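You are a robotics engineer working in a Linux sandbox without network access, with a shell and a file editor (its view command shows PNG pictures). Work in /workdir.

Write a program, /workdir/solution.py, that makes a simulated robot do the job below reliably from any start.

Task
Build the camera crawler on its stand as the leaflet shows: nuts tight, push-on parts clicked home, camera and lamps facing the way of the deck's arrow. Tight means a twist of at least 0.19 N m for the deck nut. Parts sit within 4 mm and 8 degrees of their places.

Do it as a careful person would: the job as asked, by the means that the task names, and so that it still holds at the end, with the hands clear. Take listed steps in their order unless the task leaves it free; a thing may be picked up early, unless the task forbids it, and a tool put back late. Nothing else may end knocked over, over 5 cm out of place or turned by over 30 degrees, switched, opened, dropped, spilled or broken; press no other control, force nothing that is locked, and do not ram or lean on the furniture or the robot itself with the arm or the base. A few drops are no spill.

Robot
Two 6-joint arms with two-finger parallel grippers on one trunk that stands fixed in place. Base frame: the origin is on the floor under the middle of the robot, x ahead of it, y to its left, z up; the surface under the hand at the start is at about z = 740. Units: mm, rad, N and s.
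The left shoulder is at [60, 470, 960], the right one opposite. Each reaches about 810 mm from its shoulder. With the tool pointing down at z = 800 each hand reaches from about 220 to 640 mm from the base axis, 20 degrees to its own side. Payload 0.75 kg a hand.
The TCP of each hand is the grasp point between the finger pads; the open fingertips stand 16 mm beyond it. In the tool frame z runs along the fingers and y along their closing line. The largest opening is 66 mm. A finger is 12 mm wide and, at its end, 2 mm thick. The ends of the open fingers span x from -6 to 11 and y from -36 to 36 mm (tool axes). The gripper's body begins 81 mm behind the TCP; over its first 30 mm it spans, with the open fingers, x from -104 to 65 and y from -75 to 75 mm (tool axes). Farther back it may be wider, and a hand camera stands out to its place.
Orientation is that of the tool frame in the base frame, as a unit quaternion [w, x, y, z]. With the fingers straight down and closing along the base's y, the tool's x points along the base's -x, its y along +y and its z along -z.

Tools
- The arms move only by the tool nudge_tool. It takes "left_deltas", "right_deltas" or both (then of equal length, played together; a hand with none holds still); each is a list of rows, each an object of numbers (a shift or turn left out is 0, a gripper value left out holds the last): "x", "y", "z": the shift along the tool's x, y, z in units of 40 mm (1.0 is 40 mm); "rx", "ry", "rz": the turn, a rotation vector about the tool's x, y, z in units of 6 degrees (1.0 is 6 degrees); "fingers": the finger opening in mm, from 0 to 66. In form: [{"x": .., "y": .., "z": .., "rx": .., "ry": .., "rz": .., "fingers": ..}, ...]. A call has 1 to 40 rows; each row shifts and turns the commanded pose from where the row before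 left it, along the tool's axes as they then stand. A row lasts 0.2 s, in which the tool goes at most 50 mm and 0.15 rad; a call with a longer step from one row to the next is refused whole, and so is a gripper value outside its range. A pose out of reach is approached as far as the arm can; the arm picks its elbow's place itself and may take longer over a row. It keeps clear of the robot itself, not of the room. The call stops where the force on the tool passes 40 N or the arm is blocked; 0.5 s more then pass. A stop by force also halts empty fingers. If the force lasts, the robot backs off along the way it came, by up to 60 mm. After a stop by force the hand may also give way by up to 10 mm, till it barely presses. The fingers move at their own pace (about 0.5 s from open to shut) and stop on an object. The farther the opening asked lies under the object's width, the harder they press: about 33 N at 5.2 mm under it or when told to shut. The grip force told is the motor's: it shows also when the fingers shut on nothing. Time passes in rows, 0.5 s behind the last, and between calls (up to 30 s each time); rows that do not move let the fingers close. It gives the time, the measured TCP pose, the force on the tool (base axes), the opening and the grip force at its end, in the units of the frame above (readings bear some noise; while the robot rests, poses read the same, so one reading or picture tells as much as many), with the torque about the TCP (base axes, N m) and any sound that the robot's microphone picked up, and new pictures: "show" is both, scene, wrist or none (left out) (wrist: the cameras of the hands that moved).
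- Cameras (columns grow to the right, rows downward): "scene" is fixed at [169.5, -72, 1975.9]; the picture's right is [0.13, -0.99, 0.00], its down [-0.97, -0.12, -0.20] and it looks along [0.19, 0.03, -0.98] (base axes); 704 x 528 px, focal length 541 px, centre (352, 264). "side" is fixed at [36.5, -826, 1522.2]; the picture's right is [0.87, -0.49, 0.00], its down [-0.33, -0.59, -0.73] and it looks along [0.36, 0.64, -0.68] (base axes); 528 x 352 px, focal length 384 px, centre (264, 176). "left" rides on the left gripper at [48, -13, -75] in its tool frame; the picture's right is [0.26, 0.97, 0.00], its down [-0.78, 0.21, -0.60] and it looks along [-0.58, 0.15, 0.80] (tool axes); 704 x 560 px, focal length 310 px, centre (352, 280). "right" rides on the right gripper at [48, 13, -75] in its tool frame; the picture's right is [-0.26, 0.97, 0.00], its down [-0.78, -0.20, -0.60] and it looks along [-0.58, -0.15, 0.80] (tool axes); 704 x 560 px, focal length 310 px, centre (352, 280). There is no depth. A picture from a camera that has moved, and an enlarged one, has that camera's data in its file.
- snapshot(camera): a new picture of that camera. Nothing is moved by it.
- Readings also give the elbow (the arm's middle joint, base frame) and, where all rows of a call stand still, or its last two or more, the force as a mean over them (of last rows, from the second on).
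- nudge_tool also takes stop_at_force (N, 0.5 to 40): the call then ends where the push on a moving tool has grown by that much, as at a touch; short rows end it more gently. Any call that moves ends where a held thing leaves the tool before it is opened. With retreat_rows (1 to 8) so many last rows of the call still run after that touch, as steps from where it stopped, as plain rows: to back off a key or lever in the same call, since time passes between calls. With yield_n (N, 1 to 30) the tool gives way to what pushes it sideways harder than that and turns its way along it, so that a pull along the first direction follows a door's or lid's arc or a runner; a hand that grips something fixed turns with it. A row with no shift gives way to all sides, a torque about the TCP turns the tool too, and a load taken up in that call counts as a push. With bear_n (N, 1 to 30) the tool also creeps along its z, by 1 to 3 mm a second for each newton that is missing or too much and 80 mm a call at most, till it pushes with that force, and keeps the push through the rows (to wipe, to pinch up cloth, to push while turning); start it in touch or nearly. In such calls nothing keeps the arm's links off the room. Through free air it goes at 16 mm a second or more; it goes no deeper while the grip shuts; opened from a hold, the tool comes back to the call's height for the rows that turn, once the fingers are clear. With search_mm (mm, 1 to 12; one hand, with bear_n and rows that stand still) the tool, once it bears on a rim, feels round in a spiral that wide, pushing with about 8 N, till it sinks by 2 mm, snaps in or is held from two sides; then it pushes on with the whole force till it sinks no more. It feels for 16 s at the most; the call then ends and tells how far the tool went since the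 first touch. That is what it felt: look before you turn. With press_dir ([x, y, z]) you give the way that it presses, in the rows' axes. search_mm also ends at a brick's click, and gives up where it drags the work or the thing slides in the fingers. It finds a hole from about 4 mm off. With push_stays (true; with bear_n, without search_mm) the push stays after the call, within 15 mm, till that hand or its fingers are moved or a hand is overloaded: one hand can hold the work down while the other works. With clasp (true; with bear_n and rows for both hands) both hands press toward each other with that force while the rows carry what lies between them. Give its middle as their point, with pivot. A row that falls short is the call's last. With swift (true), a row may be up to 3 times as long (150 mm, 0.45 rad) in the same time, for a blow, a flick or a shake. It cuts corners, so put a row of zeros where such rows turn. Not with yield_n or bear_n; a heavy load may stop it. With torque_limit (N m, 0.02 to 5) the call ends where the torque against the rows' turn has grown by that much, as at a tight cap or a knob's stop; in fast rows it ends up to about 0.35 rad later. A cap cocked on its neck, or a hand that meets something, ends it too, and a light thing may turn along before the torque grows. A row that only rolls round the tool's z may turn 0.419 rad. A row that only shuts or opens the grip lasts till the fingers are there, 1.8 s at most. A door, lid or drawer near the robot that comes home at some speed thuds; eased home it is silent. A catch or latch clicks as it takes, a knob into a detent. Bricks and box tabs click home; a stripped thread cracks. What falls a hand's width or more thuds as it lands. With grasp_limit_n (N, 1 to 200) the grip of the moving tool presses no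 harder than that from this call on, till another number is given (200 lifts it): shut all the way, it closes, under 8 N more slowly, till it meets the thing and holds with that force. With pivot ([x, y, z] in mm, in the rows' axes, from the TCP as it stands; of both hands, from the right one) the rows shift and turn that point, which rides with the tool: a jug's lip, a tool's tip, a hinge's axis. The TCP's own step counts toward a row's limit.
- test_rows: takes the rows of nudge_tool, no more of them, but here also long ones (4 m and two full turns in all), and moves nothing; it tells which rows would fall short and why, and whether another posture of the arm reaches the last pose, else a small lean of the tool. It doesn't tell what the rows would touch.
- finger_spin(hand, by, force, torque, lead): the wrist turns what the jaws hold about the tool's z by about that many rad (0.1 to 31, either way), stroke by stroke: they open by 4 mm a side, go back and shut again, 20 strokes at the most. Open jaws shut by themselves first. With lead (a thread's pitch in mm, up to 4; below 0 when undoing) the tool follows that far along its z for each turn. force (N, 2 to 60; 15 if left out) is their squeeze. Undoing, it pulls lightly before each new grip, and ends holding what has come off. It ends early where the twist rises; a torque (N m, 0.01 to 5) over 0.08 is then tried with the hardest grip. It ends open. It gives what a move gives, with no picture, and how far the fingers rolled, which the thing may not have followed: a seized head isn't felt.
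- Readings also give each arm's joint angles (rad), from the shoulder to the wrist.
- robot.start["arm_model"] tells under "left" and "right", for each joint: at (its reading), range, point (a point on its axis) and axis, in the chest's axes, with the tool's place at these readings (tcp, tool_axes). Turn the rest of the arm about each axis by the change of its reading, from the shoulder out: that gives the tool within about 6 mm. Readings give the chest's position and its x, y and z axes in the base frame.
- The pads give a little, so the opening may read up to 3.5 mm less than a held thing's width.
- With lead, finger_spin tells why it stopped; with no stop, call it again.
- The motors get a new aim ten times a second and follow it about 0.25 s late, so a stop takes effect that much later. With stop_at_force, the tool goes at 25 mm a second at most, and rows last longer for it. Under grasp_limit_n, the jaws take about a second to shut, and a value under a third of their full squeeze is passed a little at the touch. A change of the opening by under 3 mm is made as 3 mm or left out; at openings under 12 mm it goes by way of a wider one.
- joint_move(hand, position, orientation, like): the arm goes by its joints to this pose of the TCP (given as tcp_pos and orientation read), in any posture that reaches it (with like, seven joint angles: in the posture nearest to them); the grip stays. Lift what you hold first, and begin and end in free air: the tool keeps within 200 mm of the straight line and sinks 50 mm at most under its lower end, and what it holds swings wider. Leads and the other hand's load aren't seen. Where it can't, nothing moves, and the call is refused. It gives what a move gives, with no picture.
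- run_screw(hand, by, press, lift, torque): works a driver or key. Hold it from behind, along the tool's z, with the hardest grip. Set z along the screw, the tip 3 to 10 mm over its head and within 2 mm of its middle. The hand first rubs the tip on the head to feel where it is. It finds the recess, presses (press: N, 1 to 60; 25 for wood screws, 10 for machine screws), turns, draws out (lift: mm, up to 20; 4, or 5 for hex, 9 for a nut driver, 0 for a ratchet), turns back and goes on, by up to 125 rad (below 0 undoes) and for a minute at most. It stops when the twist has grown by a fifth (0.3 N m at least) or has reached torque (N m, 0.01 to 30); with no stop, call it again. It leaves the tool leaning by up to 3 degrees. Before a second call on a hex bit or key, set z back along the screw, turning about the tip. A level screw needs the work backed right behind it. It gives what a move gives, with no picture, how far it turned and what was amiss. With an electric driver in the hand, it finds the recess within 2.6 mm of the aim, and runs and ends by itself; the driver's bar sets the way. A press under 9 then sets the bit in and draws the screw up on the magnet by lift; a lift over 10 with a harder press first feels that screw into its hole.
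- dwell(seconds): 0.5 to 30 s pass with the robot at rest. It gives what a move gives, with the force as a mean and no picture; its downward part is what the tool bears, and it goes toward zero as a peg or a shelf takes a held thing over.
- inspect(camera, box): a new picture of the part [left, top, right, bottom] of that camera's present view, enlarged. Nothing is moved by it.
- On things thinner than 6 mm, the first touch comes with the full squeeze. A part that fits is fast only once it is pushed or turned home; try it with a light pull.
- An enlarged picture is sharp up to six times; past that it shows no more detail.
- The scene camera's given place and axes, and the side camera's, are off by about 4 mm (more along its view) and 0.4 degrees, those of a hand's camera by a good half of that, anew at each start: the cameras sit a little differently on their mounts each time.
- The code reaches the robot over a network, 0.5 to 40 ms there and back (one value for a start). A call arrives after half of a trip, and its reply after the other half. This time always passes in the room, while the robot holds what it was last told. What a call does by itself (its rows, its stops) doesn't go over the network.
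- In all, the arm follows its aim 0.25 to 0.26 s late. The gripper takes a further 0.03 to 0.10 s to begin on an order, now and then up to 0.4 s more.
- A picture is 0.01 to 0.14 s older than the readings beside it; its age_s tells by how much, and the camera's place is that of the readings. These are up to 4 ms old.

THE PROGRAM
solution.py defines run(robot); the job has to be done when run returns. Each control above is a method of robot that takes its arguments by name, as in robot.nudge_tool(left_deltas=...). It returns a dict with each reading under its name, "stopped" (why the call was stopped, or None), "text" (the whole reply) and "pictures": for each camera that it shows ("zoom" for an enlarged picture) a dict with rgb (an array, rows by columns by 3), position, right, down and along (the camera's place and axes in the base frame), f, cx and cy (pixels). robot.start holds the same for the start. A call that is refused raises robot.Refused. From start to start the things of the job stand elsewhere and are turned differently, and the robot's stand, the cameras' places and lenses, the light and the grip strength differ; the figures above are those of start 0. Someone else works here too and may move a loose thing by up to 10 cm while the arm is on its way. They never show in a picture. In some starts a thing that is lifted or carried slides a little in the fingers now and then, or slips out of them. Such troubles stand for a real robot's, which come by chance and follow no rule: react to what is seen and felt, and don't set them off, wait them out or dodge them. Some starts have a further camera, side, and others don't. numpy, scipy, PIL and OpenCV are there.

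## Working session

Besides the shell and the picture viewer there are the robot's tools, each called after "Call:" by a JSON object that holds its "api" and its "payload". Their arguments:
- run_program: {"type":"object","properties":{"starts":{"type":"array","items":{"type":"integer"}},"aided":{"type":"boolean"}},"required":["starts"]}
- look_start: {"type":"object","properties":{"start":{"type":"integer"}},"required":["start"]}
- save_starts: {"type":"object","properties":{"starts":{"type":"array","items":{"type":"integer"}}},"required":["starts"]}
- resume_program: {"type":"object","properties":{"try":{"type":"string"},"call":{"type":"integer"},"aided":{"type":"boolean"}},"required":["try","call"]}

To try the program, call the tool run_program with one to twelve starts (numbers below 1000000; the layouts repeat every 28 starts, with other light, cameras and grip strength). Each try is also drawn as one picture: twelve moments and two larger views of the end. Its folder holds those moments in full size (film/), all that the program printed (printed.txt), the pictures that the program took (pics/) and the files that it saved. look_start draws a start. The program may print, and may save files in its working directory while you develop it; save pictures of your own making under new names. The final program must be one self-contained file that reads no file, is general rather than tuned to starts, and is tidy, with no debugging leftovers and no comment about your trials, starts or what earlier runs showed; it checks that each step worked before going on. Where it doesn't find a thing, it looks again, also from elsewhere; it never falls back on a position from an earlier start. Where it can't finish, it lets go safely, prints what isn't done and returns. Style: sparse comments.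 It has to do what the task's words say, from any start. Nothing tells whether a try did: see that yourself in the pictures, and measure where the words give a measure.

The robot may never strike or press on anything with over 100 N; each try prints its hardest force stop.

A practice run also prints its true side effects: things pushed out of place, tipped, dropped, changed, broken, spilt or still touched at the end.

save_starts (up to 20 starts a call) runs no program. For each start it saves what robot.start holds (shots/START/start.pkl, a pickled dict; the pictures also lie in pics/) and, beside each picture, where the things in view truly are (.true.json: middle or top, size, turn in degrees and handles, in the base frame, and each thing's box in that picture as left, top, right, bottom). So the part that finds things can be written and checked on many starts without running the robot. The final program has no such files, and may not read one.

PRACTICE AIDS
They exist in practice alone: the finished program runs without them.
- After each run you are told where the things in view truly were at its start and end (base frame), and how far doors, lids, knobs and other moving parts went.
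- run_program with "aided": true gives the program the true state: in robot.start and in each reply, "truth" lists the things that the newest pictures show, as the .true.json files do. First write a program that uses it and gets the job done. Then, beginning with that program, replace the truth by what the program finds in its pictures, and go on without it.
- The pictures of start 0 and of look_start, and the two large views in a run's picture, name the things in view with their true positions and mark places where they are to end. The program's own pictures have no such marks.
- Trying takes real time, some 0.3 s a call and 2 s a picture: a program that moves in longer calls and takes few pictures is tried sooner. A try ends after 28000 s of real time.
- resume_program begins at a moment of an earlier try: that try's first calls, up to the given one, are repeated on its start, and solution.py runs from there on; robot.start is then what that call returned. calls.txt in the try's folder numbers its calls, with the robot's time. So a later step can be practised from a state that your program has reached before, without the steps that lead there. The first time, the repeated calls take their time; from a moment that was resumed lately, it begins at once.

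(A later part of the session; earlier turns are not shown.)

```bash
cd /workdir/dev; cat p5_arm.py
```

```text
# ---------------------------------------------------------------- the arms

FRICTION = np.array([4.5, 13.5, 6.0, 3.0, 1.8, 5.0]) / 1000
STIFFNESS = np.array([75, 265, 200, 55, 100, 12]) * 1000.0
SLIP = np.array([1.6, 2.7, 3.0, 1.2, 1.8, 1.6]) / 1000
JOINT_SETS = np.array(list(itertools.product((0, 1), repeat=6)))
WIDEST = 66.0
BLADES = Shape([hull([(x, side * (33 + y), z) for xs, ys, z in (((-1.4, 8.8), (0, 0.8), 16.5), ((-20.4, 18.7), (5.3, 26), -36))
                      for x in xs for y in ys], BLACK) for side in BOTH], 1.0)
BLADES.edges = BLADES.edges[BLADES.edges[:, 2] > -25]


class Trouble(Exception):
    """A step did not go as planned."""


@lru_cache
def finger_shape(opening):
    """What the fingers hide from their camera."""
    solids, y = [], opening / 2
    for s in BOTH:
        levels = (((-2.4, 9.8), (-0.5, 1.8), 17.5), ((-27, 23), (6, 29), -52))
        solids += [hull([(x, s * (y + t), z) for xs, ts, z in levels for x in xs for t in ts], FINGER),
                   rod((22, s * (y + 5), -48), (22, s * (y + 24), -48), 10.5, FINGER),
                   box((-24, 24), (s * (y + 6), s * (y + 28)), (-82, -52), FINGER)]
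    return Shape(solids, 50)


def zoom_box(view, points):
    """The smallest box of the picture's own shape that holds the points, as far as the picture does."""
    uv = np.clip(view.pixels(points), 0, view.size)
    half = view.size * np.clip((np.ptp(uv, axis=0) / view.size).max(), 1 / 6, 1) / 2
    middle = np.clip((uv.min(0) + uv.max(0)) / 2, half, view.size - half)
    return [float(x) for x in np.r_[middle - half, middle + half]]


class Arm:
    """Moves one arm in true joint angles, which are the readings plus offsets."""

    def __init__(self, robot, side):
        self.robot, self.side = robot, side
        self.lens = View.of(robot.start["pictures"][side])
        self.offsets, self.drift, self.gains = np.zeros(6), np.zeros(3), np.ones(3)
        self.load = self.hold = self.pick = self.plainness = self.snapped = None
        self.read(robot.start)
        self.mount = self.told_mount = frame((47.63, -12.65 * SIDES[side], -75), self.pose[:3, :3].T @ self.lens.T[:3, :3])
        self.drift = (self.lens.T @ inv(self.mount))[:3, 3] - self.pose[:3, 3]
        self.read(robot.start)
        self.aim = self.joints.copy()
        self.way, self.bias, self.lag = np.zeros((3, 6))
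        self.opening, self.adrift = WIDEST, False

    def read(self, reply):
        w, x, y, z = reply[self.side + "_orientation"]
        told = frame(reply[self.side + "_tcp_pos"] + self.drift, Rotation.from_quat([x, y, z, w]).as_matrix())
        joints = inverse(self.side, told)
        if np.isnan(joints).any():
            joints = np.delete(reply[self.side + "_joint angles"], 2) * np.where([1, 0, 0, 1, 0, 1], -SIDES[self.side], 1)
        self.joints, self.width, self.reply = joints, reply[self.side + "_grip_width"], reply
        self.force = np.array(reply[self.side + "_ft_force"])  #D
        self.snapped = self.snapped or "snap" in reply["text"].partition("heard:")[2].partition("\n")[0]

    @property
    def q(self):
        return self.joints + self.offsets

    @property
    def pose(self):
        return forward(self.side, self.q)

    @property
    def holding(self):
        return self.width > self.load.kind.widths[self.pick.grip] - 6

    def solve(self, T):
        q = inverse(self.side, T)
        if np.isnan(q).any():
            raise Trouble("a pose is out of reach")
        if q.ndim == 1 and abs(q[5] - self.q[5]) > 5 and abs(q[5]) > 3:
            q[5] -= 2 * np.pi * np.sign(q[5])
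        return q

    def rows_to(self, aim):
        aim = np.clip(aim, LOWEST, HIGHEST)
        for n in itertools.count(max(1, int(np.abs(aim - self.aim).max() / 0.14))):
            poses = [forward(self.side, q) for q in np.linspace(self.aim, aim, n + 1)]
            steps = np.array([gap(a, b) for a, b in zip(poses, poses[1:])])
            if np.linalg.norm(steps[:, :3], axis=1).max() < 42 and np.linalg.norm(steps[:, 3:], axis=1).max() < 0.14:
                self.aim = aim
                return [row_between(a, b) for a, b in zip(poses, poses[1:])]

    def send(self, rows, **options):
        while rows:
            self.read(self.robot.nudge_tool(**{self.side + "_deltas": rows[:40]}, **options))
            trace("nudge", self, len(rows), options)  #D
            rows = rows[40:]
            if self.reply["stopped"] or "out of reach" in self.reply["text"] or "search_mm" in options:
                self.aim, self.adrift = self.joints + self.bias, True
                if not options:
                    raise Trouble(f"the {self.side} arm was stopped: {self.reply['stopped'] or 'out of reach'}")
                break

    def push(self, force, tip):
        """Push straight down at the tip, a point in the tool's frame."""
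        down = -force * EZ
        ahead = jacobian(self.side, self.q).T @ np.r_[down, np.cross(self.pose[:3, :3] @ tip, down)] / STIFFNESS
        self.send(self.rows_to(self.joints + self.bias + ahead + np.clip(ahead, -FRICTION, FRICTION)) + [{}] * 4)

    def press(self, most, tip, lowest):
        """Push down ever harder, till something snaps, the force is the most allowed or the tip has sunk to that height."""
        force, level = 5, apply(self.pose, tip)[2]
        for _ in range(16):
            self.push(force, tip)
            before, level = level, apply(self.pose, tip)[2]
            trace("say", "push", force, level - lowest, self.force, self.width)  #D
            if self.snapped or level < lowest or (force == most and before - level < 1):
                break
            force = min(force + 4 * (before - level < 1.5), most)
        self.follow([self.q], free=False)

    def feel(self, force, search):
        """Feel round for a way down."""
        self.send([{}] * 5, bear_n=force, search_mm=search, press_dir=[float(x) for x in -self.pose[2, :3]])

    def roll(self, by, **options):
        """Turn only the last joint; gives the twist against it."""
        self.send(self.rows_to(self.aim + by * np.eye(6)[5]) + [{}] * 3, **options)
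        return -float(self.reply[self.side + "_wrist_torque"] @ self.pose[:3, 2])

    def anchor(self):
        """In free air, make the robot's commanded pose the one that is reckoned with here."""
        if self.adrift:
            T = forward(self.side, self.joints + self.bias)
            x, y, z, w = Rotation.from_matrix(T[:3, :3]).as_quat()
            before = self.pose  #D
            aim, like = self.joints + self.bias, self.reply[self.side + "_joint angles"]
            self.read(self.robot.joint_move(hand=self.side, position=(T[:3, 3] - self.drift).tolist(),
                                            orientation=[float(w), float(x), float(y), float(z)], like=list(like)))
            trace("say", "anchor", mmdeg(gap(before, self.pose)), (self.bias * 1e3).round())  #D
            self.aim, self.adrift = aim, False

    def follow(self, path, free=True, opening=None):
        """Go through these joint angles, aiming ahead of each joint's friction; then ease off."""
        rows, last = [], self.q
        for q in path:
            way = np.sign(q - last) * (np.abs(q - last) > 1e-4)
            self.way = np.where(way != 0, way, self.way)
            rows += self.rows_to(q - self.offsets + self.bias + way * FRICTION)
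            last = q
        rows += [{}, {}] + self.rows_to(q - self.offsets + self.bias)
        if opening is not None and opening != self.opening:
            self.opening = rows[0]["fingers"] = float(opening)
        self.send(rows)
        self.lag = q - self.q
        if free:
            self.learn()

    def learn(self):
        self.bias, self.lag = self.bias + 0.5 * self.lag, np.zeros(6)

    def line(self, T, **options):
        """Go straight to the pose."""
        start = self.pose
        step = gap(start, T)
        n = 1 + int(max(norm(step[:3]) / 25, norm(step[3:]) / 0.1))
        self.follow([self.solve(moved(start, step * (i + 1) / n)) for i in range(n)], **options)

    def miss(self, T):
        step = gap(self.pose, T)
        return max(norm(step[:3]), 60 * norm(step[3:]))

    def trim(self, T, tip=PAD, upward=0.3):
        """Make a small move toward the pose with only those joints that are worth moving; tells whether any were.
        What counts is the place of the tip, a point in the tool's frame, and its height only by that share."""
        lever = np.eye(6)
        lever[:3, 3:] = -skew(self.pose[:3, :3] @ tip)
        weights = np.array([[1], [1], [upward], [50], [50], [50]]) * lever
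        J, miss = weights @ jacobian(self.side, self.q), weights @ gap(self.pose, T)
        steps = np.linalg.pinv(J * JOINT_SETS[:, None], 1e-6) @ miss * JOINT_SETS
        slips = np.linalg.norm(J, axis=0) * SLIP * JOINT_SETS * np.where(steps * self.way > 0, 0.5, 1)
        step = steps[np.argmin(((steps @ J.T - miss) ** 2 + slips ** 2).sum(1))]
        if step.any():
            self.follow([self.q + step / 2, self.q + step])
        return bool(step.any())

    def reach(self, T, within=0.7, tries=4, tip=PAD, upward=0.3):
        """Go straight to the pose and correct what is left."""
        if self.miss(T) > 6:
            self.line(T)
        for _ in range(tries):
            off = (apply(T, tip) - apply(self.pose, tip)) * (1, 1, upward)
            trace("reach", off, gap(self.pose, T))  #D
            if max(norm(off), 40 * norm(gap(self.pose, T)[3:])) < within or not self.trim(T, tip, upward):
                break

    def grip(self, opening):
        self.opening = float(opening)
        self.send([{"fingers": self.opening}])

    def camera(self, joints=None):
        return forward(self.side, (self.joints if joints is None else joints) + self.offsets) @ self.mount

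    def picture(self, points=None):
        """A view from the hand, enlarged round the points, and the joint readings that go with it."""
        if points is None:
            picture = self.robot.snapshot(camera=self.side)["pictures"][self.side]
        else:
            whole = View(self.lens.rgb, self.lens.f, *self.lens.centre, self.camera())
            picture = self.robot.inspect(camera=self.side, box=zoom_box(whole, points))["pictures"]["zoom"]
        view = View.of(picture, self.gains)
        joints = inverse(self.side, view.T @ inv(self.told_mount))
        view.joints = self.joints if np.isnan(joints).any() else joints
        view.T = self.camera(view.joints)
        view.hand = view.T @ inv(self.mount)
        view.hidden = [(finger_shape(round(self.width)), view.hand)]
        return view

    def find_fingers(self, views):
        """Set the camera's mount by the open fingers in its views."""
        views = [View(v.rgb, v.f, *v.centre, self.told_mount) for v in views]
        prior = spread(2, 0.25)
        starts = [seek(v, BLADES, np.eye(4), prior, (), 5, depths=(-2.5, 0, 2.5)) for v in views[:3]]
        found = fit(views, BLADES, np.eye(4), prior, spans=(4, 2), start=max(starts, key=lambda f: f.score).T)
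        trace("fingers", self.side, found.score, gap(np.eye(4), found.T))  #D
        if found.score > 0.3:
            self.mount = inv(found.T) @ self.told_mount


Sighting = namedtuple("Sighting", "arm joints thing seen info")


def sighting(arm, view, thing, found, prior):
    """What a fit tells of the thing's pose before the camera, apart from the prior and with the slop of the arm."""
    back = np.kron(np.eye(2), view.T[:3, :3].T)
    doubt = np.linalg.inv(found.info - 0.9 * prior) + np.linalg.inv(spread(*((0.5, 0.15) if arm else (1.0, 0.5))))
    return Sighting(arm, view.joints if arm else view.T, thing, inv(view.T) @ found.T,
                    np.linalg.cholesky(np.linalg.inv(back @ doubt @ back.T)).T)


def calibrate(arms, sightings, flat):
    """Solve for joint offsets, camera mounts, the scene camera's error and the poses of the things seen."""
    things = list(dict.fromkeys(s.thing for s in sightings))
    sizes = np.concatenate([np.r_[[0.03] * 6, [0.3] * 3, [0.3 * DEG] * 3]] * 2 + [[4, 4, 7, 0.007, 0.007, 0.007]] +
                           [[20, 20, 0.2, 0.001, 0.001, 0.2] if t in flat else [20, 20, 10, 0.2, 0.2, 0.2] for t in things])

    def unpack(x):
        x = (x * sizes).reshape(-1, 6)
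        mounts = [moved(shift(z=10), x[2 * i + 1]) @ shift(z=-10) @ arm.mount for i, arm in enumerate(arms)]
        return (x[0], x[2]), mounts, moved(np.eye(4), x[4]), [moved(t.T, step) for t, step in zip(things, x[5:])]

    def misses(x):
        offsets, mounts, scene, poses = unpack(x)
        out = []
        for s in sightings:
            i = arms.index(s.arm) if s.arm else None
            eye = forward(s.arm.side, s.joints + offsets[i]) @ mounts[i] if s.arm else s.joints @ scene
            out.append(s.info @ gap(s.seen, inv(eye) @ poses[things.index(s.thing)]))
        return np.r_[np.ravel(out), x]

    result = least_squares(misses, np.zeros(len(sizes)), loss="soft_l1", f_scale=1.5, max_nfev=25, ftol=1e-4)
    offsets, mounts, scene, poses = unpack(result.x)
    trace("calibrate", np.abs(result.fun[:6 * len(sightings)]).reshape(-1, 6).max(1), (result.x * sizes)[:30].reshape(-1, 6) * [1e3, 1e3, 1e3, 1e3, 1e3, 1e3])  #D
    for arm, offset, mount in zip(arms, offsets, mounts):
        arm.offsets, arm.mount = offset, mount
    for thing, T in zip(things, poses):
        thing.T = T
    return scene
```

```bash
cd /workdir/dev; cat p7_plan.py
```

```text
# ---------------------------------------------------------------- planning

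RELAY = 7.0
SWING = 75.0
TABS = np.array([(i * 44, j * 32.4, 54.4) for i, j in grid(BOTH, BOTH)])
SKEWS = (0, -15, 15, -30, 30)
HELD_ABOVE = {BUMPER: 14.0, NUT: 6.0}


class Seat(Thing):
    """A part in its place on the crawler; depth is how far it goes into what takes it."""

    def __init__(self, step, kind, base, place, depth):
        super().__init__(kind, base.T @ place)
        self.on_stand = place if base.on_stand is None else base.on_stand @ place
        self.step, self.base, self.depth = step, base, depth
        self.push_on, self.filled, self.fast, self.done = 6 < step < 10, False, False, False

    @property
    def entry(self):
        return self.T @ shift(z=HELD_ABOVE.get(self.kind, 0))


def seats_on(stand):
    chassis = Seat(2, CHASSIS, stand, shift(z=46), 10)
    deck = Seat(5, DECK, chassis, shift(z=43.8), 17.5)
    return [chassis,
            *(Seat(3, WHEEL, chassis, shift(i * 78, j * 25, 24) @ turn(EZ, 90 - 90 * j), 16) for i in BOTH for j in BOTH),
            Seat(4, BATTERY, chassis, shift(z=27.5), 12),
            *(Seat(4, BUMPER, chassis, shift(i * 113, 0, 10), 15.5) for i in BOTH),
            deck,
            *(Seat(6, NUT, deck, shift(i * 50, 0, 4), 13.5) for i in BOTH),
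            Seat(7, RECEIVER, deck, shift(-83, 0, 16), 6),
            Seat(7, CAMERA, deck, shift(z=4), 18),
            *(Seat(8, LAMP, deck, shift(82, j * 30, 4), 11) for j in BOTH),
            *(Seat(9, ANTENNA, deck, shift(-86, j * 38, 4), 11.5) for j in BOTH),
            *(Seat(10, BAR, deck, shift(0, j * 40, 4), 11.2) for j in BOTH)]


def block_points(xs, ys, zs, pitch):
    axes = [np.linspace(a, b, 2 + int(abs(b - a) / pitch)) for a, b in (xs, ys, zs)]
    points = np.array(list(itertools.product(*axes)))
    return points[((points == points.min(0)) | (points == points.max(0))).any(1)]


BLOCKS = (((-28, 28), (-76, 76), (-112, -81)), ((28, 66), (-30, 30), (-115, -62)),
          ((-106, -55), (-26, 26), (-153, -92)), ((-40, 40), (-40, 40), (-235, -112)))
BODY = np.vstack([block_points(*block, pitch) for block, pitch in zip(BLOCKS, (14, 14, 14, 22))])
BODY_CORNERS = np.vstack([block_points(*block, 55) for block in BLOCKS])


@lru_cache
def finger_points(opening):
    points = []
    for back in (0, 3, 6, 10, 14, 19, 25, 32, 40, 50, 60, 72, 84, 96):
        xs = np.linspace(max(-1.6 - 0.37 * back, -27), min(9 + 0.2 * back, 23) + 10 * (55 < back < 75), 4 + back // 14)
        ys = np.linspace(min(0.09 * back, 5), min(1.6 + 0.47 * back, 28), 2 + back // 25)
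        points += [(x, s * (opening / 2 + y), 16.5 - back) for x in xs for y in ys for s in BOTH]
    return np.array(points)


def spread_out(poses, points):
    return points @ np.swapaxes(poses[..., :3, :3], -1, -2) + poses[..., None, :3, 3]


def crowding(terrain, tools, opening):
    """The cost of how near the gripper comes to the terrain in these poses; infinite where it does more than brush it."""
    fingers, body = spread_out(tools, finger_points(round(opening))), spread_out(tools, BODY)
    least = terrain.room(fingers, 1)
    cost = np.where((least > -0.6) & (terrain.room(body, 9) > 4), 6.0 * (least < 1.2), np.inf)
    return cost + 2.0 * (terrain.room(fingers, 3) < 1.2) + 0.6 * (terrain.room(fingers, 6) < 1.2) + (terrain.room(body, 18) < 12)


def strain(arm, tools, lift=0.0):
    """The cost of the arm's posture for these poses; infinite where it can't take them, or can't rise so far from them."""
    q = inverse(arm.side, tools) - arm.offsets
    bend, wrist = q[..., 2] - ELBOW_BEND, q[..., 4]
    tilt = np.arccos(np.clip(-tools[..., 2, 2], -1, 1))
    cost = 2.2 * tilt ** 2 + 30 * np.maximum(0.6 - bend, 0) ** 2 + 25 * np.maximum(0.6 - wrist, 0) ** 2 + 0.02 * q[..., 5] ** 2
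    able = (bend > 0.3) & (bend < 2.45) & (wrist > 0.3) & (wrist < 2.05) & (np.abs(q[..., 3]) < 2) & (np.abs(q[..., 5]) < 2.92)
    if lift:
        q = inverse(arm.side, shift(z=lift) @ tools) - arm.offsets
        able &= (q[..., 2] - ELBOW_BEND > 0.22) & (q[..., 4] > 0.22) & (np.abs(q[..., 5]) < 3)
    return np.where(able, cost, np.inf)


def raised(arm, T, height):
    """The pose lifted, and drawn in or stood up as far as the arm then needs."""
    T = shift(z=height) @ T
    out = unit((T[:3, 3] - shoulder(arm.side)) * (1, 1, 0))
    for _ in range(60):
        q = inverse(arm.side, T) - arm.offsets
        if not q[2] - ELBOW_BEND > 0.28:
            T = frame(-4 * out) @ T
        elif q[4] < 0.28 or abs(q[3]) > 2.1:
            T = moved(T, np.r_[0, 0, 0, np.cross(EZ, out) * 0.04])
        else:
            break
    return T


@lru_cache(maxsize=None)
def clears(kind, hold, opening, up):
    """Whether the open gripper, at this pose on the thing, clears the thing itself, also on its way up."""
    points = apply(np.reshape(hold, (4, 4)), np.vstack([finger_points(opening), BODY]))
    points = np.vstack([points + h * unit(up) for h in ((0, 8, 18, 30, 50) if any(up) else (0,))])
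    points = points[np.linalg.norm(points - kind.shape.middle, axis=1) < kind.shape.reach + 3]
    return bool(len(points) == 0 or kind.shape.distance(points).min() > 0.9)


@lru_cache
def sound_grips(kind):
    return np.array([clears(kind, tuple(T.ravel()), round(width + 3), (0, 0, 0)) for T, width in zip(kind.grips, kind.widths)])


def way_up(tool):
    """The way out of a grip: upward, square to the closing line."""
    return unit(EZ - tool[2, 1] * tool[:3, 1])


def grips_at(kind, places, skews=(0,)):
    """For each way to hold a thing at these places from above: the place, the grip, the thing's pose, the tool's and a cost.
    Skewed fingers turn the thing as they shut."""
    parts = (np.array(places).reshape(-1, 1, 4, 4) @ kind.twins).reshape(-1, 4, 4)
    rise = np.einsum("pi,gij->pgj", parts[:, 2, :3], kind.grips[:, :3, :3])
    p, g = np.nonzero((rise[..., 2] < 0.1) & (np.abs(rise[..., 1]) < 0.62) & sound_grips(kind))
    p, g, skew = np.repeat(p, len(skews)), np.repeat(g, len(skews)), np.tile(skews, len(p))
    tools = parts[p] @ kind.grips[g] @ frame(PAD)
    tools[:, :3, :3] = Rotation.from_rotvec(np.outer(skew * DEG, EZ)).as_matrix() @ tools[:, :3, :3]
    tools = tools @ frame(-PAD)
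    corners = np.array([(x, y, z) for xs, ys, z in (((-1.6, 9), (-12, 12), 16.5), ((-28, 66), (-30, 30), -62),
                                                    ((-106, 28), (-30, 30), -92)) for x, y in grid(xs, ys)])
    k = (tools[:, 2, :3] @ corners.T + tools[:, 2, 3:]).min(1, initial=1e9) > TABLE + 1.5
    costs = 6 * tools[:, 2, 1] ** 2 + kind.grip_costs[g] + (skew / 14) ** 2
    return p[k] // len(kind.twins), g[k], parts[p[k]], tools[k], costs[k]


def access(terrain, kind, grip, part, tool, letting_go=False):
    """The cost of getting the open gripper to that grip or away from it, and the opening to do it with."""
    hold, up = tuple((inv(part) @ tool).round(2).ravel()), tuple(np.round(4 * way_up(tool) @ part[:3, :3]))
    poses, best = np.array([tool, frame(30 * way_up(tool)) @ tool]), (np.inf, WIDEST)
    for spare, cost in ((14, 0), (24, 0.1), (7, 0.7), (3.4, 1.5))[:3 + letting_go]:
        opening = round(min(WIDEST, kind.widths[grip] + spare))
        if cost < best[0]:
            cost += crowding(terrain, poses, opening).max()
            if cost < best[0] and clears(kind, hold, opening, up):
                best = cost, opening
    return best


Option = namedtuple("Option", "arm grip hold part tool")


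class Options:
    """The ways in which the arms could hold a thing at some places, with costs that are checked when needed."""

    def __init__(self, arms, kind, places, terrain, seated=False, skews=(0,)):
        self.arms, self.kind, self.terrain, self.seated = arms, kind, terrain, seated
        place, grip, part, tool, costs = grips_at(kind, places, skews)
        costs = np.array([strain(arm, tool, 30) for arm in arms]) + costs
        k = np.flatnonzero(np.isfinite(costs).any(0))
        costs[:, k[terrain.room(spread_out(tool[k], BODY_CORNERS), 9) <= 4]] = np.inf
        self.arm, k = np.nonzero(np.isfinite(costs))
        self.place, self.grip, self.part, self.tool = place[k], grip[k], part[k], tool[k]
        self.cost, self.checked = costs[self.arm, k], np.zeros(len(k), bool)
        self.hold = self.arm * len(kind.grips) + self.grip

    def check(self, i):
        """Add the cost of crowding to that option, once; tells whether it rose."""
        if self.checked[i]:
            return False
        extra = access(self.terrain, self.kind, self.grip[i], self.part[i], self.tool[i], self.seated)[0]
        self.cost[i] += extra
        self.checked[i] = True
        return extra > 0

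    def least(self):
        while len(self.cost) and self.check(self.cost.argmin()):
            pass
        return self.cost.min(initial=np.inf)

    def by_hold(self):
        for i in np.flatnonzero(self.cost < self.least() + RELAY):
            self.check(i)
        return least_by(self.hold, len(self.arms) * len(self.kind.grips), self.cost)[0]

    def __getitem__(self, i):
        return Option(self.arms[self.arm[i]], self.grip[i], self.hold[i], self.part[i], self.tool[i])


def least_by(group, count, costs):
    """For each group its least cost and the index that has it."""
    best, which = np.full(count, np.inf), np.zeros(count, int)
    np.minimum.at(best, group, costs)
    k = np.flatnonzero(costs == best[group])
    which[group[k]] = k
    return best, which


Route = namedtuple("Route", "cost pick put relays")


def best_route(start, goal, last=None, earlier=None, relays=(0,)):
    """The cheapest chain of grips from start to goal, by way of so many places: the last, and earlier ones. Gives its first leg."""
    holds = len(start.arms) * len(start.kind.grips)
    between = [None, last] + [earlier or last] * max(relays)
    relays = [n for n in relays if all(len(options.cost) for options in between[1:n + 1])]
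    while len(start.cost) and relays:
        levels, rests = [least_by(goal.hold, holds, goal.cost)], [None]
        for way in between[1:max(relays) + 1]:
            rests.append(least_by(way.place, way.place.max() + 1, way.cost + levels[-1][0][way.hold]))
            levels.append(least_by(way.hold, holds, RELAY + way.cost + rests[-1][0][way.place]))
        totals = np.array([start.cost + levels[n][0][start.hold] for n in relays])
        n, i = np.unravel_index(totals.argmin(), totals.shape)
        if not np.isfinite(totals[n, i]):
            break
        links, hold = [(start, i)], start.hold[i]
        for level in range(relays[n], 0, -1):
            down = levels[level][1][hold]
            up = rests[level][1][between[level].place[down]]
            links += [(between[level], down), (between[level], up)]
            hold = between[level].hold[up]
        links.append((goal, levels[0][1][hold]))
        if not any([options.check(k) for options, k in links]):
            return Route(totals[n, i], start[i], links[1][0][links[1][1]], relays[n])
    return None


def cost_of(route):
    return route.cost if route else 100.0


def free_places(arms, kind, terrain, ground):
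    """Poses on clear, level ground in which a thing of that kind can be put down: some for both arms, some roomy for each."""
    def clearance(free):
        return 4 * cv2.distanceTransform(free.astype(np.uint8), cv2.DIST_L2, 5)

    radius = max(np.linalg.norm(apply(rest, kind.shape.skin)[:, :2], axis=1).max() for rest in kind.lays)
    heights, spots = cv2.dilate(terrain.heights, np.ones((3, 3)))[::4, ::4], []
    for level in (TABLE, TABLE + 9):
        flat, roomy = clearance((np.abs(heights - level) < 1) & ground[::4, ::4]), clearance(heights < level + 10)
        spots += [(*(AREA_LO + (4 * i, 4 * j)), level, flat[i, j], roomy[i, j]) for i, j in np.argwhere(flat > radius + 6)
                  if i % 3 == j % 3 == 0]
    if not spots:
        return []
    spots, picked = np.array(spots), []
    far = np.array([np.linalg.norm(spots[:, :2] - shoulder(arm.side)[:2], axis=1) for arm in arms])
    tight = 2 * np.maximum(radius + 20 - spots[:, 3], 0) + 2 * np.maximum(radius + 45 - spots[:, 4], 0)
    for cost, count in ((far.max(0), 7), *((np.abs(d - 450) + 0.1 * far.max(0) - np.minimum(spots[:, 4], 130), 4) for d in far)):
        cost = cost + tight
        for _ in range(count):
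            picked.append(spots[cost.argmin(), :3])
            cost[np.linalg.norm(spots[:, :2] - picked[-1][:2], axis=1) < 60] += 1000
    ways = []
    for way in (S @ rest for rest in kind.lays for S in spins(30)):
        if not ways or np.abs((way @ kind.twins)[:, None, :3, :3] - np.array(ways)[:, :3, :3]).max((2, 3)).min() > 0.02:
            ways.append(way)
    return [frame(spot) @ way for spot in picked for way in ways]


def clear_path(arm, terrain, goal, opening):
    """Joint waypoints to the goal pose that keep the hand and its load off the terrain."""
    points = np.vstack([finger_points(round(max(opening, arm.width)))[::3], BODY])
    if arm.load:
        points = np.vstack([points, apply(arm.hold, arm.load.shape.skin[::3])])

    def room(a, b):
        n = 2 + int(np.abs((b - a) * (550, 500, 450, 250, 250, 120)).max() / 12)
        return terrain.room(spread_out(np.array([forward(arm.side, q) for q in np.linspace(a, b, n)]), points), 18).min()

    ends, best = ((arm.pose, arm.q), (goal, arm.solve(goal))), (-np.inf, None)
    for level in (0, 830, 870, 910, 950, 1000, 1060, 1130):
        ups = [inverse(arm.side, raised(arm, T, level - T[2, 3])) if level > T[2, 3] + 8 else q for T, q in ends]
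        if not np.isnan(ups).any():
            path = [up for up, (_, q) in zip(ups, ends) if up is not q] + [ends[1][1]]
            best = max(best, (room(*ups), path), key=lambda b: b[0])
            if best[0] > 22:
                break
    if best[0] < -5:
        raise Trouble("there is no clear path")
    return best[1]


def towed(T, tab, goals):
    """The stand's poses when that tab is drawn straight to each of the goals; it swings round like a trailer."""
    lever, ways = complex(*(T[:3, :3] @ tab)[:2]), (goals - apply(T, tab)[:2]) @ (1, 1j)
    before = np.angle(ways / lever)
    after = 2 * np.arctan(np.tan(before / 2) * np.exp(-abs(ways * lever) / (SWING ** 2 + abs(lever) ** 2)))
    poses = np.tile(T, (len(goals), 1, 1))
    poses[:, :3, :3] = Rotation.from_rotvec(np.outer(before - after, EZ)).as_matrix() @ T[:3, :3]
    poses[:, :2, 3] = goals - (poses[:, :3, :3] @ tab)[:, :2]
    return poses


def towing_way(T, tab, goal):
    start = apply(T, tab)[:2]
    return towed(T, tab, np.linspace(start, goal, 2 + int(norm(goal - start) / 20)))


def best_tow(arms, terrain, way, tab):
    """The arm, the grip and the tool's poses that draw the stand farthest along that way; None if it can't be brought to its end."""
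    best = (np.inf, None)
    for _, grip, pose, tool, cost in zip(*grips_at(STAND, way[:1])):
        path = way @ inv(way[0]) @ tool
        for arm in arms if norm(apply(tool, PAD) - apply(way[0], tab)) < 5 else ():
            costs = cost + strain(arm, path, 25)
            costs[1:][np.abs(np.diff(inverse(arm.side, path)[:, 5])) > 1] = np.inf
            if np.isfinite(costs[:2]).all():
                costs += access(terrain, STAND, grip, pose, tool)[0] + crowding(terrain, path, STAND.widths[grip] + 12)
                n = np.isfinite(np.cumsum(costs)).sum()
                if n >= min(4, len(way)):
                    best = min(best, (costs[:n].mean() + 20 * (1 - n / len(way)) + 5 * (n < len(way)), (arm, grip, path[:n])),
                               key=lambda b: b[0])
    done = best[1] and len(best[1][2])
    return best[1] if done and (done == len(way) or best_tow(arms, terrain, way[done - 1:], tab)) else None


def within(poses, points, xs, ys):
    """For each pose, whether any of the points lies over the rectangle of these half sizes round it."""
    local = (points[:, :2] - poses[:, None, :2, 3]) @ poses[:, :2, :2]
    return (np.abs(local) < (xs, ys)).all(-1).any(-1)


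def best_station(bench):
    """The pose of the stand in which the arms can build the crawler with the least handling, and the tab that tows it there."""
    arms, stand, terrain = bench.arms, bench.stand, bench.terrain_of_fixtures()
    goals = np.array(grid(range(250, 640, 18), range(-320, 400, 18)), float)
    stations = np.concatenate([[stand.T], *(towed(stand.T, tab, goals) for tab in TABS)])
    tabs = np.r_[TABS[:1], np.repeat(TABS, len(goals), 0)]
    foot = spread_out(stations, np.array([(x, y, 0) for x, y in grid(np.linspace(-85, 85, 9), (-48, 0, 48))]))
    free = (terrain.under(foot, 12) < TABLE + 1).all(1) & lookup(cv2.erode(bench.ground, np.ones((25, 25))), foot).all(1)
    free[0] = True
    stations, tabs = stations[free], tabs[free]
    ways = stations[:, :3, 3] - stand.T[:3, 3]
    pushed = np.maximum(-(ways * (tabs @ stand.T[:3, :3].T)).sum(1), 0) / 55
    costs = np.tile(np.r_[0, 4 + np.linalg.norm(ways[1:], axis=1) / 100 + pushed[1:] / 25], 2)
    stations, tabs = np.r_[stations, stations @ turn(EZ, 180)], np.r_[tabs, tabs]
    picks = {}
    for part in bench.parts:
        pick = bench.ways_to_take(part, bench.things()).by_hold()
        picks.setdefault(part.kind, []).append(np.minimum(pick, RELAY + min(pick.min(), 10)))
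        outline_points = apply(part.T, part.shape.skin[::1 + len(part.shape.skin) // 40])
        costs += (0.8 * RELAY + 30 * (pick.min() > 10)) * within(stations, outline_points, 150, 105)
    model = Thing(STAND, shift(500, 0, TABLE))
    seats = seats_on(model)
    for n, seat in enumerate(seats):
        built = Terrain([model, *seats[:n]])
        _, grips, poses, tools, fixed = grips_at(seat.kind, [seat.entry])
        fixed += [access(built, seat.kind, *option, True)[0] if option[2][2, 2] < (-0.99 if seat.kind is NUT else -0.45) else np.inf
                  for option in zip(grips, poses, tools)]
        k, best = np.isfinite(fixed), np.full((len(picks.get(seat.kind, [0])), len(stations)), 100.0)
        for arm, holds in zip(arms, np.split(np.array(picks.get(seat.kind, [np.zeros(2 * len(seat.kind.grips))])), 2, 1)):
            for tool, grip, cost in zip(inv(model.T) @ tools[k], grips[k], fixed[k]):
                best = np.minimum(best, strain(arm, stations @ tool, 30) + cost + holds[:, grip, None])
        costs += best.mean(0)
    rim = np.array([(x, y, 0) for x, y in grid(np.linspace(-85, 85, 18), (-48, 48))])
    for i in np.argsort(costs):
        trace("station", stations[i], costs[i], costs.min())  #D
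        if not (stations[i, :3, 3] - stand.T[:3, 3]).any():
            return stations[i], None
        way = towing_way(stand.T, tabs[i], apply(stations[i % (len(tabs) // 2)], tabs[i])[:2])
        if (terrain.under(spread_out(way[2:], rim), 4) < TABLE + 1).all() and best_tow(arms, terrain, way, tabs[i]):
            return stations[i], (tabs[i], apply(way[-1], tabs[i])[:2])


class Bench:
    """What stands where on the table, and the ways to get each part to its seat."""

    def __init__(self, arms):
        self.arms, self.loose, self.seats, self.station, self.tow, self.ground = arms, [], [], None, None, None
        self.shunned = {kind: np.zeros(len(arms) * len(kind.grips)) for kind in KINDS}

    @property
    def stand(self):
        return next(t for t in self.loose if t.kind is STAND)

    @property
    def parts(self):
        return [t for t in self.loose if t.kind not in (*FIXTURES, STAND)]

    def things(self, *but):
        return [t for t in self.loose + [s for s in self.seats if s.filled] if t not in but]

    def terrain_of_fixtures(self):
        return Terrain([t for t in self.loose if t.kind in FIXTURES])

    def missing(self, kind):
        return kind.count - sum(t.kind is kind for t in self.things())

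    def empty_seats(self, kind):
        return [s for s in self.seats if s.kind is kind and not s.filled]

    def plan_for(self, T):
        self.station = Thing(STAND, T)
        self.seats = seats_on(self.station)

    def move_crawler(self, T):
        self.stand.T = self.station.T = T
        for seat in self.seats:
            seat.T = T @ seat.on_stand

    def stand_way(self):
        return towing_way(self.stand.T, *self.tow) if self.tow else self.stand.T[None]

    def at_step(self, step):
        """What will stand on the table when that step begins."""
        gone = {STAND} | {s.kind for s in self.seats if s.step < step}
        return [t for t in self.loose if t.kind not in gone] + [self.station] + [s for s in self.seats if s.filled or s.step < step]

    def ways_to_take(self, part, things):
        terrain = Terrain([t for t in things if t is not part])
        options = Options(self.arms, part.kind, [part.T], terrain)
        if options.least() > 2.5 and part.kind not in (NUT, ANTENNA, BAR):
            options = Options(self.arms, part.kind, [part.T], terrain, skews=SKEWS)
        options.cost += self.shunned[part.kind][options.hold]
        return options

    def places(self, kind, things, away_from=None):
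        terrain, ground = Terrain(things), self.ground.copy()
        if away_from:
            cv2.circle(ground, (away_from.middle[:2] - AREA_LO).astype(int)[::-1].tolist(), 230, 0, -1)
        return Options(self.arms, kind, free_places(self.arms, kind, terrain, ground), terrain)

    def goal(self, seats):
        return Options(self.arms, seats[0].kind, [s.entry for s in seats], Terrain(self.at_step(seats[0].step)), True)

    def routes(self, parts, seats, things):
        """For each of the parts the best way to each of the seats, with these things standing round."""
        goals, between, table = [self.goal([seat]) for seat in seats], None, []
        for part in parts:
            start = self.ways_to_take(part, things)
            table.append([best_route(start, goal) for goal in goals])
            for n, goal in enumerate(goals):
                if cost_of(table[-1][n]) > RELAY + 1:
                    between = between or self.places(part.kind, [t for t in things if [t] != parts])
                    table[-1][n] = best_route(start, goal, between, relays=range(5))
        return table

    def pairs(self, kind, things):
        """Which loose part of that kind goes on which empty seat, and its route; the easiest first."""
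        parts, seats = [t for t in self.parts if t.kind is kind], self.empty_seats(kind)
        table = self.routes(parts, seats, things)
        chosen = zip(*linear_sum_assignment(np.reshape([cost_of(r) for row in table for r in row], (len(parts), len(seats)))))
        return sorted(((parts[i], seats[j], table[i][j]) for i, j in chosen), key=lambda pair: cost_of(pair[2]))

    def way_aside(self, part, seats, away_from=None):
        """The route by which the part can be laid ready for one of the seats, clear of the crawler and of the stand's way."""
        now = self.things(part)
        later = now + [Thing(STAND, T) for T in self.stand_way()] + [self.station] + [s for s in self.seats if s.step <= seats[0].step]
        return best_route(self.ways_to_take(part, now), self.goal(seats),
                          self.places(part.kind, later, away_from), self.places(part.kind, now), range(1, 6))

    def blockers(self, part):
        """The few loose parts that keep the hands from a good grip on this one."""
        def cost(without):
            return self.ways_to_take(part, self.things(*without)).least()

        near = [t for t in self.parts if t is not part and norm(t.middle - part.middle) < 330]
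        enough = cost(near) + 6
        if cost(()) <= enough:
            return []
        for thing in sorted(near, key=lambda t: (t.kind not in (ANTENNA, BAR), -norm(t.middle - part.middle))):
            if cost([t for t in near if t is not thing]) <= enough:
                near.remove(thing)
        return near

    def in_the_way(self, part, step):
        """Whether the stand, or the crawler up to that step, would meet the part."""
        way, points = self.stand_way(), apply(part.T, part.shape.skin)
        return bool(len(way) > 2 and within(way, points, 99, 62).any() or within(way[-1:], points, 100, 60).any()
                    or step > 2 and (Terrain([s for s in self.seats if s.step <= step]).under(points, 12) > TABLE + 1).any())

    def misplaced(self):
        """The parts, with their seats, that are in the way or are better moved before the crawler takes up the room."""
        found = []
        for kind, step in {s.kind: s.step for s in self.seats if not s.filled}.items():
            for part, seat, route in self.pairs(kind, self.at_step(step) + [s for s in self.seats if s.step == step > 2]):
                if self.in_the_way(part, step):
                    found.insert(0, (part, seat))
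                elif route is None or route.cost > 2 * RELAY and cost_of(self.way_aside(part, [seat])) < route.cost - 3:
                    found.append((part, seat))
        return found
```

```bash
cd /workdir/dev; sed -n 268,284p p8_job.py; cat brief.sh; cat dev.py; cat mk.sh; cat show.py; ls ../runs/035*
```

```text
            costs += np.linalg.norm(poses[:, :3, 3] - arm.pose[:3, 3], axis=1) / 200 + sum(4 * (sights @ s > 0.85) for s in taken)
            for _ in range(min(6, len(costs))):
                i = costs.argmin()
                view = View(arm.lens.rgb, arm.lens.f, *arm.lens.centre, eyes[i])
                shown = outline(view, thing.shape, thing.T, self.around(view, thing)).weight.sum()
                choices.append((costs[i] - 3 * np.log(shown + 1), arm, poses[i], sights[i]))
                costs += 3 * (sights @ sights[i] > 0.93)
        if not choices:
            raise Trouble(f"there is no view of the {thing.kind.name}")
        return min(choices, key=lambda c: c[0])[1:]

    def look_at_seat(self, seat):
        """The pose of the part that should be on this seat; None if it isn't there."""
        sights, best = [], Fit(None, 0.25, 0, None)
        while len(sights) < 3 and best.score < 0.45:
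            arm, pose, sight = self.vantage(seat, sights)
            sights.append(sight)
#!/bin/bash
# brief.sh run [from] [to] [regex]
awk -v a=${2:-0} -v b=${3:-99999} '{n=substr($1,2)+0; if ($1 !~ /^\[/ || (n>=a && n<=b)) print}' /workdir/runs/$1*/log.txt | grep -E "${4:-say (hover|felt|seen|push)|TEXT|fit seated|trouble|Error|File}" | sed -E 's/nudge_tool the (right|left) tool went since the first touch//; s/stopped in row [0-9]+ \((right|left) hand\)//; s/ say / /; s/it sank and bears again, or is held from two sides CMD=MEAS/SANK/; s/ +/ /g; s/ F \[[^]]*\] w [0-9.]+ t [0-9]+//; s/ at \[.*//' | cut -c1-${5:-150}


# ---------------------------------------------------------------- dev harness
import pickle, time, traceback, os, json
np.set_printoptions(precision=2, suppress=True, linewidth=220)
class Counted:
    def __init__(s, robot, n=0): s.truth = None; s.r, s.n, s.start, s.Refused, s.clock = robot, n, robot.start, robot.Refused, 0
    def __getattr__(s, name):
        def call(**kw):
            s.n += 1; r = getattr(s.r, name)(**kw); s.clock = r.get("clock", s.clock); s.truth = r.get("truth") or s.truth
            odd = [l for l in r["text"].split("\n") if l and not l.startswith(("left_", "right_", "chest", "clock", "stops so far", "picture", "Picture", "truth")) and "joints allow" not in l]
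            if odd and name not in ("inspect", "snapshot"): say("TEXT", name, " | ".join(odd).replace("(the readings are from after the stop)", "").replace("; the commanded pose is now the measured one", " CMD=MEAS")[:600])
            return r
        return call
R = None; LOG = open("log.txt", "w", buffering=1); T0 = time.time(); FITS = open("fits.pkl", "wb")
def say(*a): print(f"[{R.n}]", *[f"{x:.2f}" if isinstance(x, (float, np.floating)) else x for x in a], file=LOG)
def mmdeg(g): return np.r_[g[:3], g[3:] / DEG].round(1)
class Pk(pickle.Pickler):
    def persistent_id(s, o):
        if o is R: return ("robot", 0)
        if isinstance(o, Kind): return ("kind", KINDS.index(o))
        if isinstance(o, Shape): return ("shape", [k.shape for k in KINDS].index(o)) if any(k.shape is o for k in KINDS) else ("finger", round(2 * np.abs(o.lo[0][1] + 0.5)) if False else round(2 * (-o.hi[0][1] + 0.5)))
        if isinstance(o, type) and o.__name__ in ("Thing", "Seat", "Arm", "Job", "View", "Fit", "Option"): return ("cls", o.__name__)
class Un(pickle.Unpickler):
    def persistent_load(s, p):
        a, b = p
        return R if a == "robot" else KINDS[b] if a == "kind" else KINDS[b].shape if a == "shape" else finger_shape(b) if a == "finger" else globals()[b]
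def trace(what, *a):
    if what == "nudge":
        arm = a[0]; say("  nudge", arm.side[0], a[1], a[2] or "", arm.pose[:3, 3].round(1), "F", arm.force, "w", arm.width, "bias", (arm.bias * 1e3).round(0)) if VERBOSE else None
    elif what == "fit":
        tag, view, thing, found = a[:4]
        say("fit", tag, thing.kind.name, found.score, round(found.count), mmdeg(a[4] if len(a) > 4 else gap(thing.T, found.T)), "at", found.T[:3, 3].round(1), thing.votes.round(1) if len(thing.votes) > 1 else "")
        Pk(FITS).dump(dict(n=R.n, tag=tag, kind=thing.kind, before=thing.T, found=found, T=view.T, f=view.f, centre=view.centre, others=JOB.around(view, thing if thing is not JOB.station else JOB.stand),
                           jpg=cv2.imencode(".jpg", view.rgb if view.rgb.shape[1] < 800 else view.rgb[:8, :8], [1, 95])[1])); FITS.flush()
    elif what == "checkpoint":
        for t in a[0].loose + a[0].seats: t.relief = None
        with open(f"ck{R.n}.pkl", "wb") as f: Pk(f).dump(a[0])
        say("CHECKPOINT", sum(s.filled for s in a[0].seats), f"clock {R.clock:.1f} real {time.time() - T0:.0f} cpu {time.process_time():.0f}")
    elif what == "survey": say("survey", [(t.kind.name[:4], t.middle.round().tolist()) for t in a[1].loose])
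    elif what == "reach": say("  reach", a[0], mmdeg(a[1])) if VERBOSE else None
    elif what == "lower": say("  lower", a[0], mmdeg(a[1]), a[2])
    elif what == "drag": say("  drag", mmdeg(a[0]), *a[1:])
    elif what == "pinch": say("pinch", a[0], a[1], mmdeg(a[2]))
    elif what == "hover": a[0].hover = a[1:3]; trace("checkpoint", a[0])
    elif what == "truth":
        if "truth" in R.start:
            t = R.snapshot(camera="scene").get("truth", [])
            t = t["things"] if isinstance(t, dict) else t
            say("truth", [(x["name"].split()[-1], *x["centre"][:2], x["yaw"], x["tilt"], x["foot_top_z"]) for x in t if "centre" in x and (norm(np.array(x["centre"])[:2] - a[0].middle[:2]) < 12 and x["name"] in NAME and NAME[x["name"]] is a[0].kind or "chassis" in x["name"] or "stand" in x["name"])], "model", a[0].middle.round(1), round(heading(a[0].T)))
    elif what == "relative":
        if R.truth:
            t = R.truth["things"] if isinstance(R.truth, dict) else R.truth
            near = lambda thing: min([np.array(x["centre"]) - thing.middle for x in t if NAME.get(x["name"]) is thing.kind], key=norm, default=None)
            e1, e2 = near(a[0]), near(a[1].base)
            if e1 is not None and e2 is not None: say("RELERR", a[0].kind.name, (e1 - e2).round(1), "tool", ((e1 - e2) @ next(x for x in JOB.arms if x.load).pose[:3, :3]).round(1), "base", e2.round(1))
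    elif what == "trouble": say("TROUBLE", a[0], "@", [x.name for x in traceback.extract_tb(a[0].__traceback__)][1:])
    elif what == "station": say("station", a[0][:2, 3], heading(a[0]), a[1], a[2])
    else: say(what, *a)
NAME={'work stand':STAND,'crawler chassis':CHASSIS,'crawler deck':DECK,'drive wheel unit':WHEEL,'battery pack':BATTERY,'crawler bumper':BUMPER,'radio receiver':RECEIVER,'mast camera':CAMERA,'deck nut':NUT,'roll bar':BAR}
VERBOSE = False; RESUME = None; EXPERIMENT = None
def run(robot):
    global R, JOB
    global RESUME
    if RESUME and not RESUME[1]:
        cks = [(abs(float(l.split("clock ")[1].split()[0]) - robot.start["clock"]), int(l[1:l.index("]")])) for l in open(f"/workdir/runs/{RESUME[0]}/log.txt") if "CHECKPOINT" in l]
        RESUME = RESUME[0], min(cks)[1]
    R = Counted(robot, RESUME[1] if RESUME else 0)
    try:
        JOB = Un(open(f"/workdir/runs/{RESUME[0]}/ck{RESUME[1]}.pkl", "rb")).load() if RESUME else Job(R)
        if RESUME and RESUME[0] < '035':
            JOB.calibrated = JOB.laid_out = True; JOB.ghosts = []; JOB.shunned = Bench(JOB.arms).shunned
        (EXPERIMENT or Job.build)(JOB)
    except Exception:
        say(traceback.format_exc()); print(traceback.format_exc()[-600:])
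    import resource
    print("rss", resource.getrusage(0).ru_maxrss // 1024, "done", sum(s.done for s in JOB.seats), "calls", R.n, f"real {time.time() - T0:.0f} cpu {time.process_time():.0f}", "filled", sum(s.filled for s in JOB.seats))
#!/bin/bash
# mk.sh [try call] [experiment.py] : dev build of solution.py
cd /workdir/dev; (echo 'import os; os.environ["OMP_NUM_THREADS"] = os.environ["OPENBLAS_NUM_THREADS"] = "1"'; cat p[1-9]_*.py dev.py; echo 'cv2.setNumThreads(1)') > ../solution.py
if [ -n "$2" ]; then echo "RESUME = ('$1', $2)" >> ../solution.py; shift 2; fi
if [ -n "$1" ]; then cat $1 >> ../solution.py; fi
python3 -m py_compile ../solution.py
# show.py run [tags] [from] [to] [size] [cols]: overlay of the logged fits
from lib import *
R=None; src=open('/workdir/dev/dev.py').read(); exec(src[src.index('class Un'):src.index('def trace')])
def fits(run):
    f=open(glob.glob(f'/workdir/runs/{run}*/fits.pkl')[0],'rb'); out=[]
    while True:
        try: d=Un(f).load()
        except EOFError: return out
        d['view']=View(cv2.imdecode(d['jpg'],1),d['f'],*d['centre'],d['T']); out.append(d)
if __name__=='__main__':
    a=sys.argv[1:]+[None]*6; tags=(a[1] or 'all').split(','); lo,hi=int(a[2] or 0),int(a[3] or 99999); size=int(a[4] or 330); ims=[]
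    for d in fits(a[0]):
        if ('all' in tags or d['tag'] in tags) and lo<=d['n']<=hi and d['view'].size[0]>8:
            ims.append(draw(d['view'],d['kind'].shape,d['found'].T,d['others'],pad=40,size=size,text=f"{d['n']} {d['tag']} {d['found'].score:.2f} {d['found'].count:.0f}"))
    print(len(ims)); save(tile(ims[:40],int(a[5] or 1500//size)))
../runs/035_start1009:
calls.txt
ck113.pkl
ck137.pkl
ck161.pkl
ck236.pkl
ck262.pkl
ck269.pkl
ck273.pkl
ck300.pkl
ck309.pkl
ck313.pkl
ck339.pkl
ck348.pkl
ck352.pkl
ck376.pkl
ck385.pkl
ck389.pkl
ck417.pkl
ck429.pkl
ck433.pkl
ck44.pkl
ck453.pkl
ck461.pkl
ck465.pkl
ck487.pkl
ck494.pkl
ck508.pkl
ck523.pkl
ck540.pkl
ck581.pkl
ck594.pkl
ck602.pkl
ck606.pkl
ck645.pkl
ck649.pkl
ck653.pkl
ck657.pkl
ck661.pkl
ck665.pkl
ck69.pkl
ck714.pkl
ck718.pkl
ck722.pkl
ck726.pkl
ck730.pkl
ck734.pkl
ck91.pkl
film
film.png
fits.pkl
log.txt
pics
printed.txt
solution.py

../runs/035_start1013:
calls.txt
ck47.pkl
ck70.pkl
ck95.pkl
film
film.png
fits.pkl
log.txt
pics
printed.txt
solution.py

../runs/035_start1020:
calls.txt
ck1022.pkl
ck1026.pkl
ck1033.pkl
ck1037.pkl
ck1041.pkl
ck1045.pkl
ck119.pkl
ck1349.pkl
ck1353.pkl
ck1357.pkl
ck1361.pkl
ck1365.pkl
ck1369.pkl
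ck141.pkl
ck167.pkl
ck191.pkl
ck262.pkl
ck402.pkl
ck42.pkl
ck437.pkl
ck466.pkl
ck474.pkl
ck478.pkl
ck508.pkl
ck521.pkl
ck531.pkl
ck540.pkl
ck544.pkl
ck569.pkl
ck577.pkl
ck581.pkl
ck606.pkl
ck613.pkl
ck617.pkl
ck64.pkl
ck643.pkl
ck651.pkl
ck655.pkl
ck680.pkl
ck689.pkl
ck693.pkl
ck783.pkl
ck789.pkl
ck793.pkl
ck93.pkl
film
film.png
fits.pkl
log.txt
pics
printed.txt
solution.py

../runs/035_start1028:
calls.txt
ck100.pkl
ck1086.pkl
ck1087.pkl
ck1113.pkl
ck1122.pkl
ck1123.pkl
ck1168.pkl
ck1180.pkl
ck1181.pkl
ck1214.pkl
ck1218.pkl
ck124.pkl
ck1255.pkl
ck1259.pkl
ck149.pkl
ck182.pkl
ck223.pkl
ck248.pkl
ck255.pkl
ck259.pkl
ck288.pkl
ck297.pkl
ck307.pkl
ck311.pkl
ck333.pkl
ck341.pkl
ck345.pkl
ck369.pkl
ck379.pkl
ck383.pkl
ck413.pkl
ck422.pkl
ck429.pkl
ck456.pkl
ck463.pkl
ck467.pkl
ck48.pkl
ck488.pkl
ck495.pkl
ck508.pkl
ck523.pkl
ck527.pkl
ck551.pkl
ck564.pkl
ck574.pkl
ck584.pkl
ck592.pkl
ck599.pkl
ck623.pkl
ck636.pkl
ck649.pkl
ck662.pkl
ck675.pkl
ck688.pkl
ck71.pkl
ck737.pkl
ck745.pkl
ck749.pkl
ck775.pkl
ck783.pkl
ck885.pkl
ck886.pkl
ck981.pkl
ck989.pkl
film
film.png
fits.pkl
log.txt
pics
printed.txt
solution.py
```

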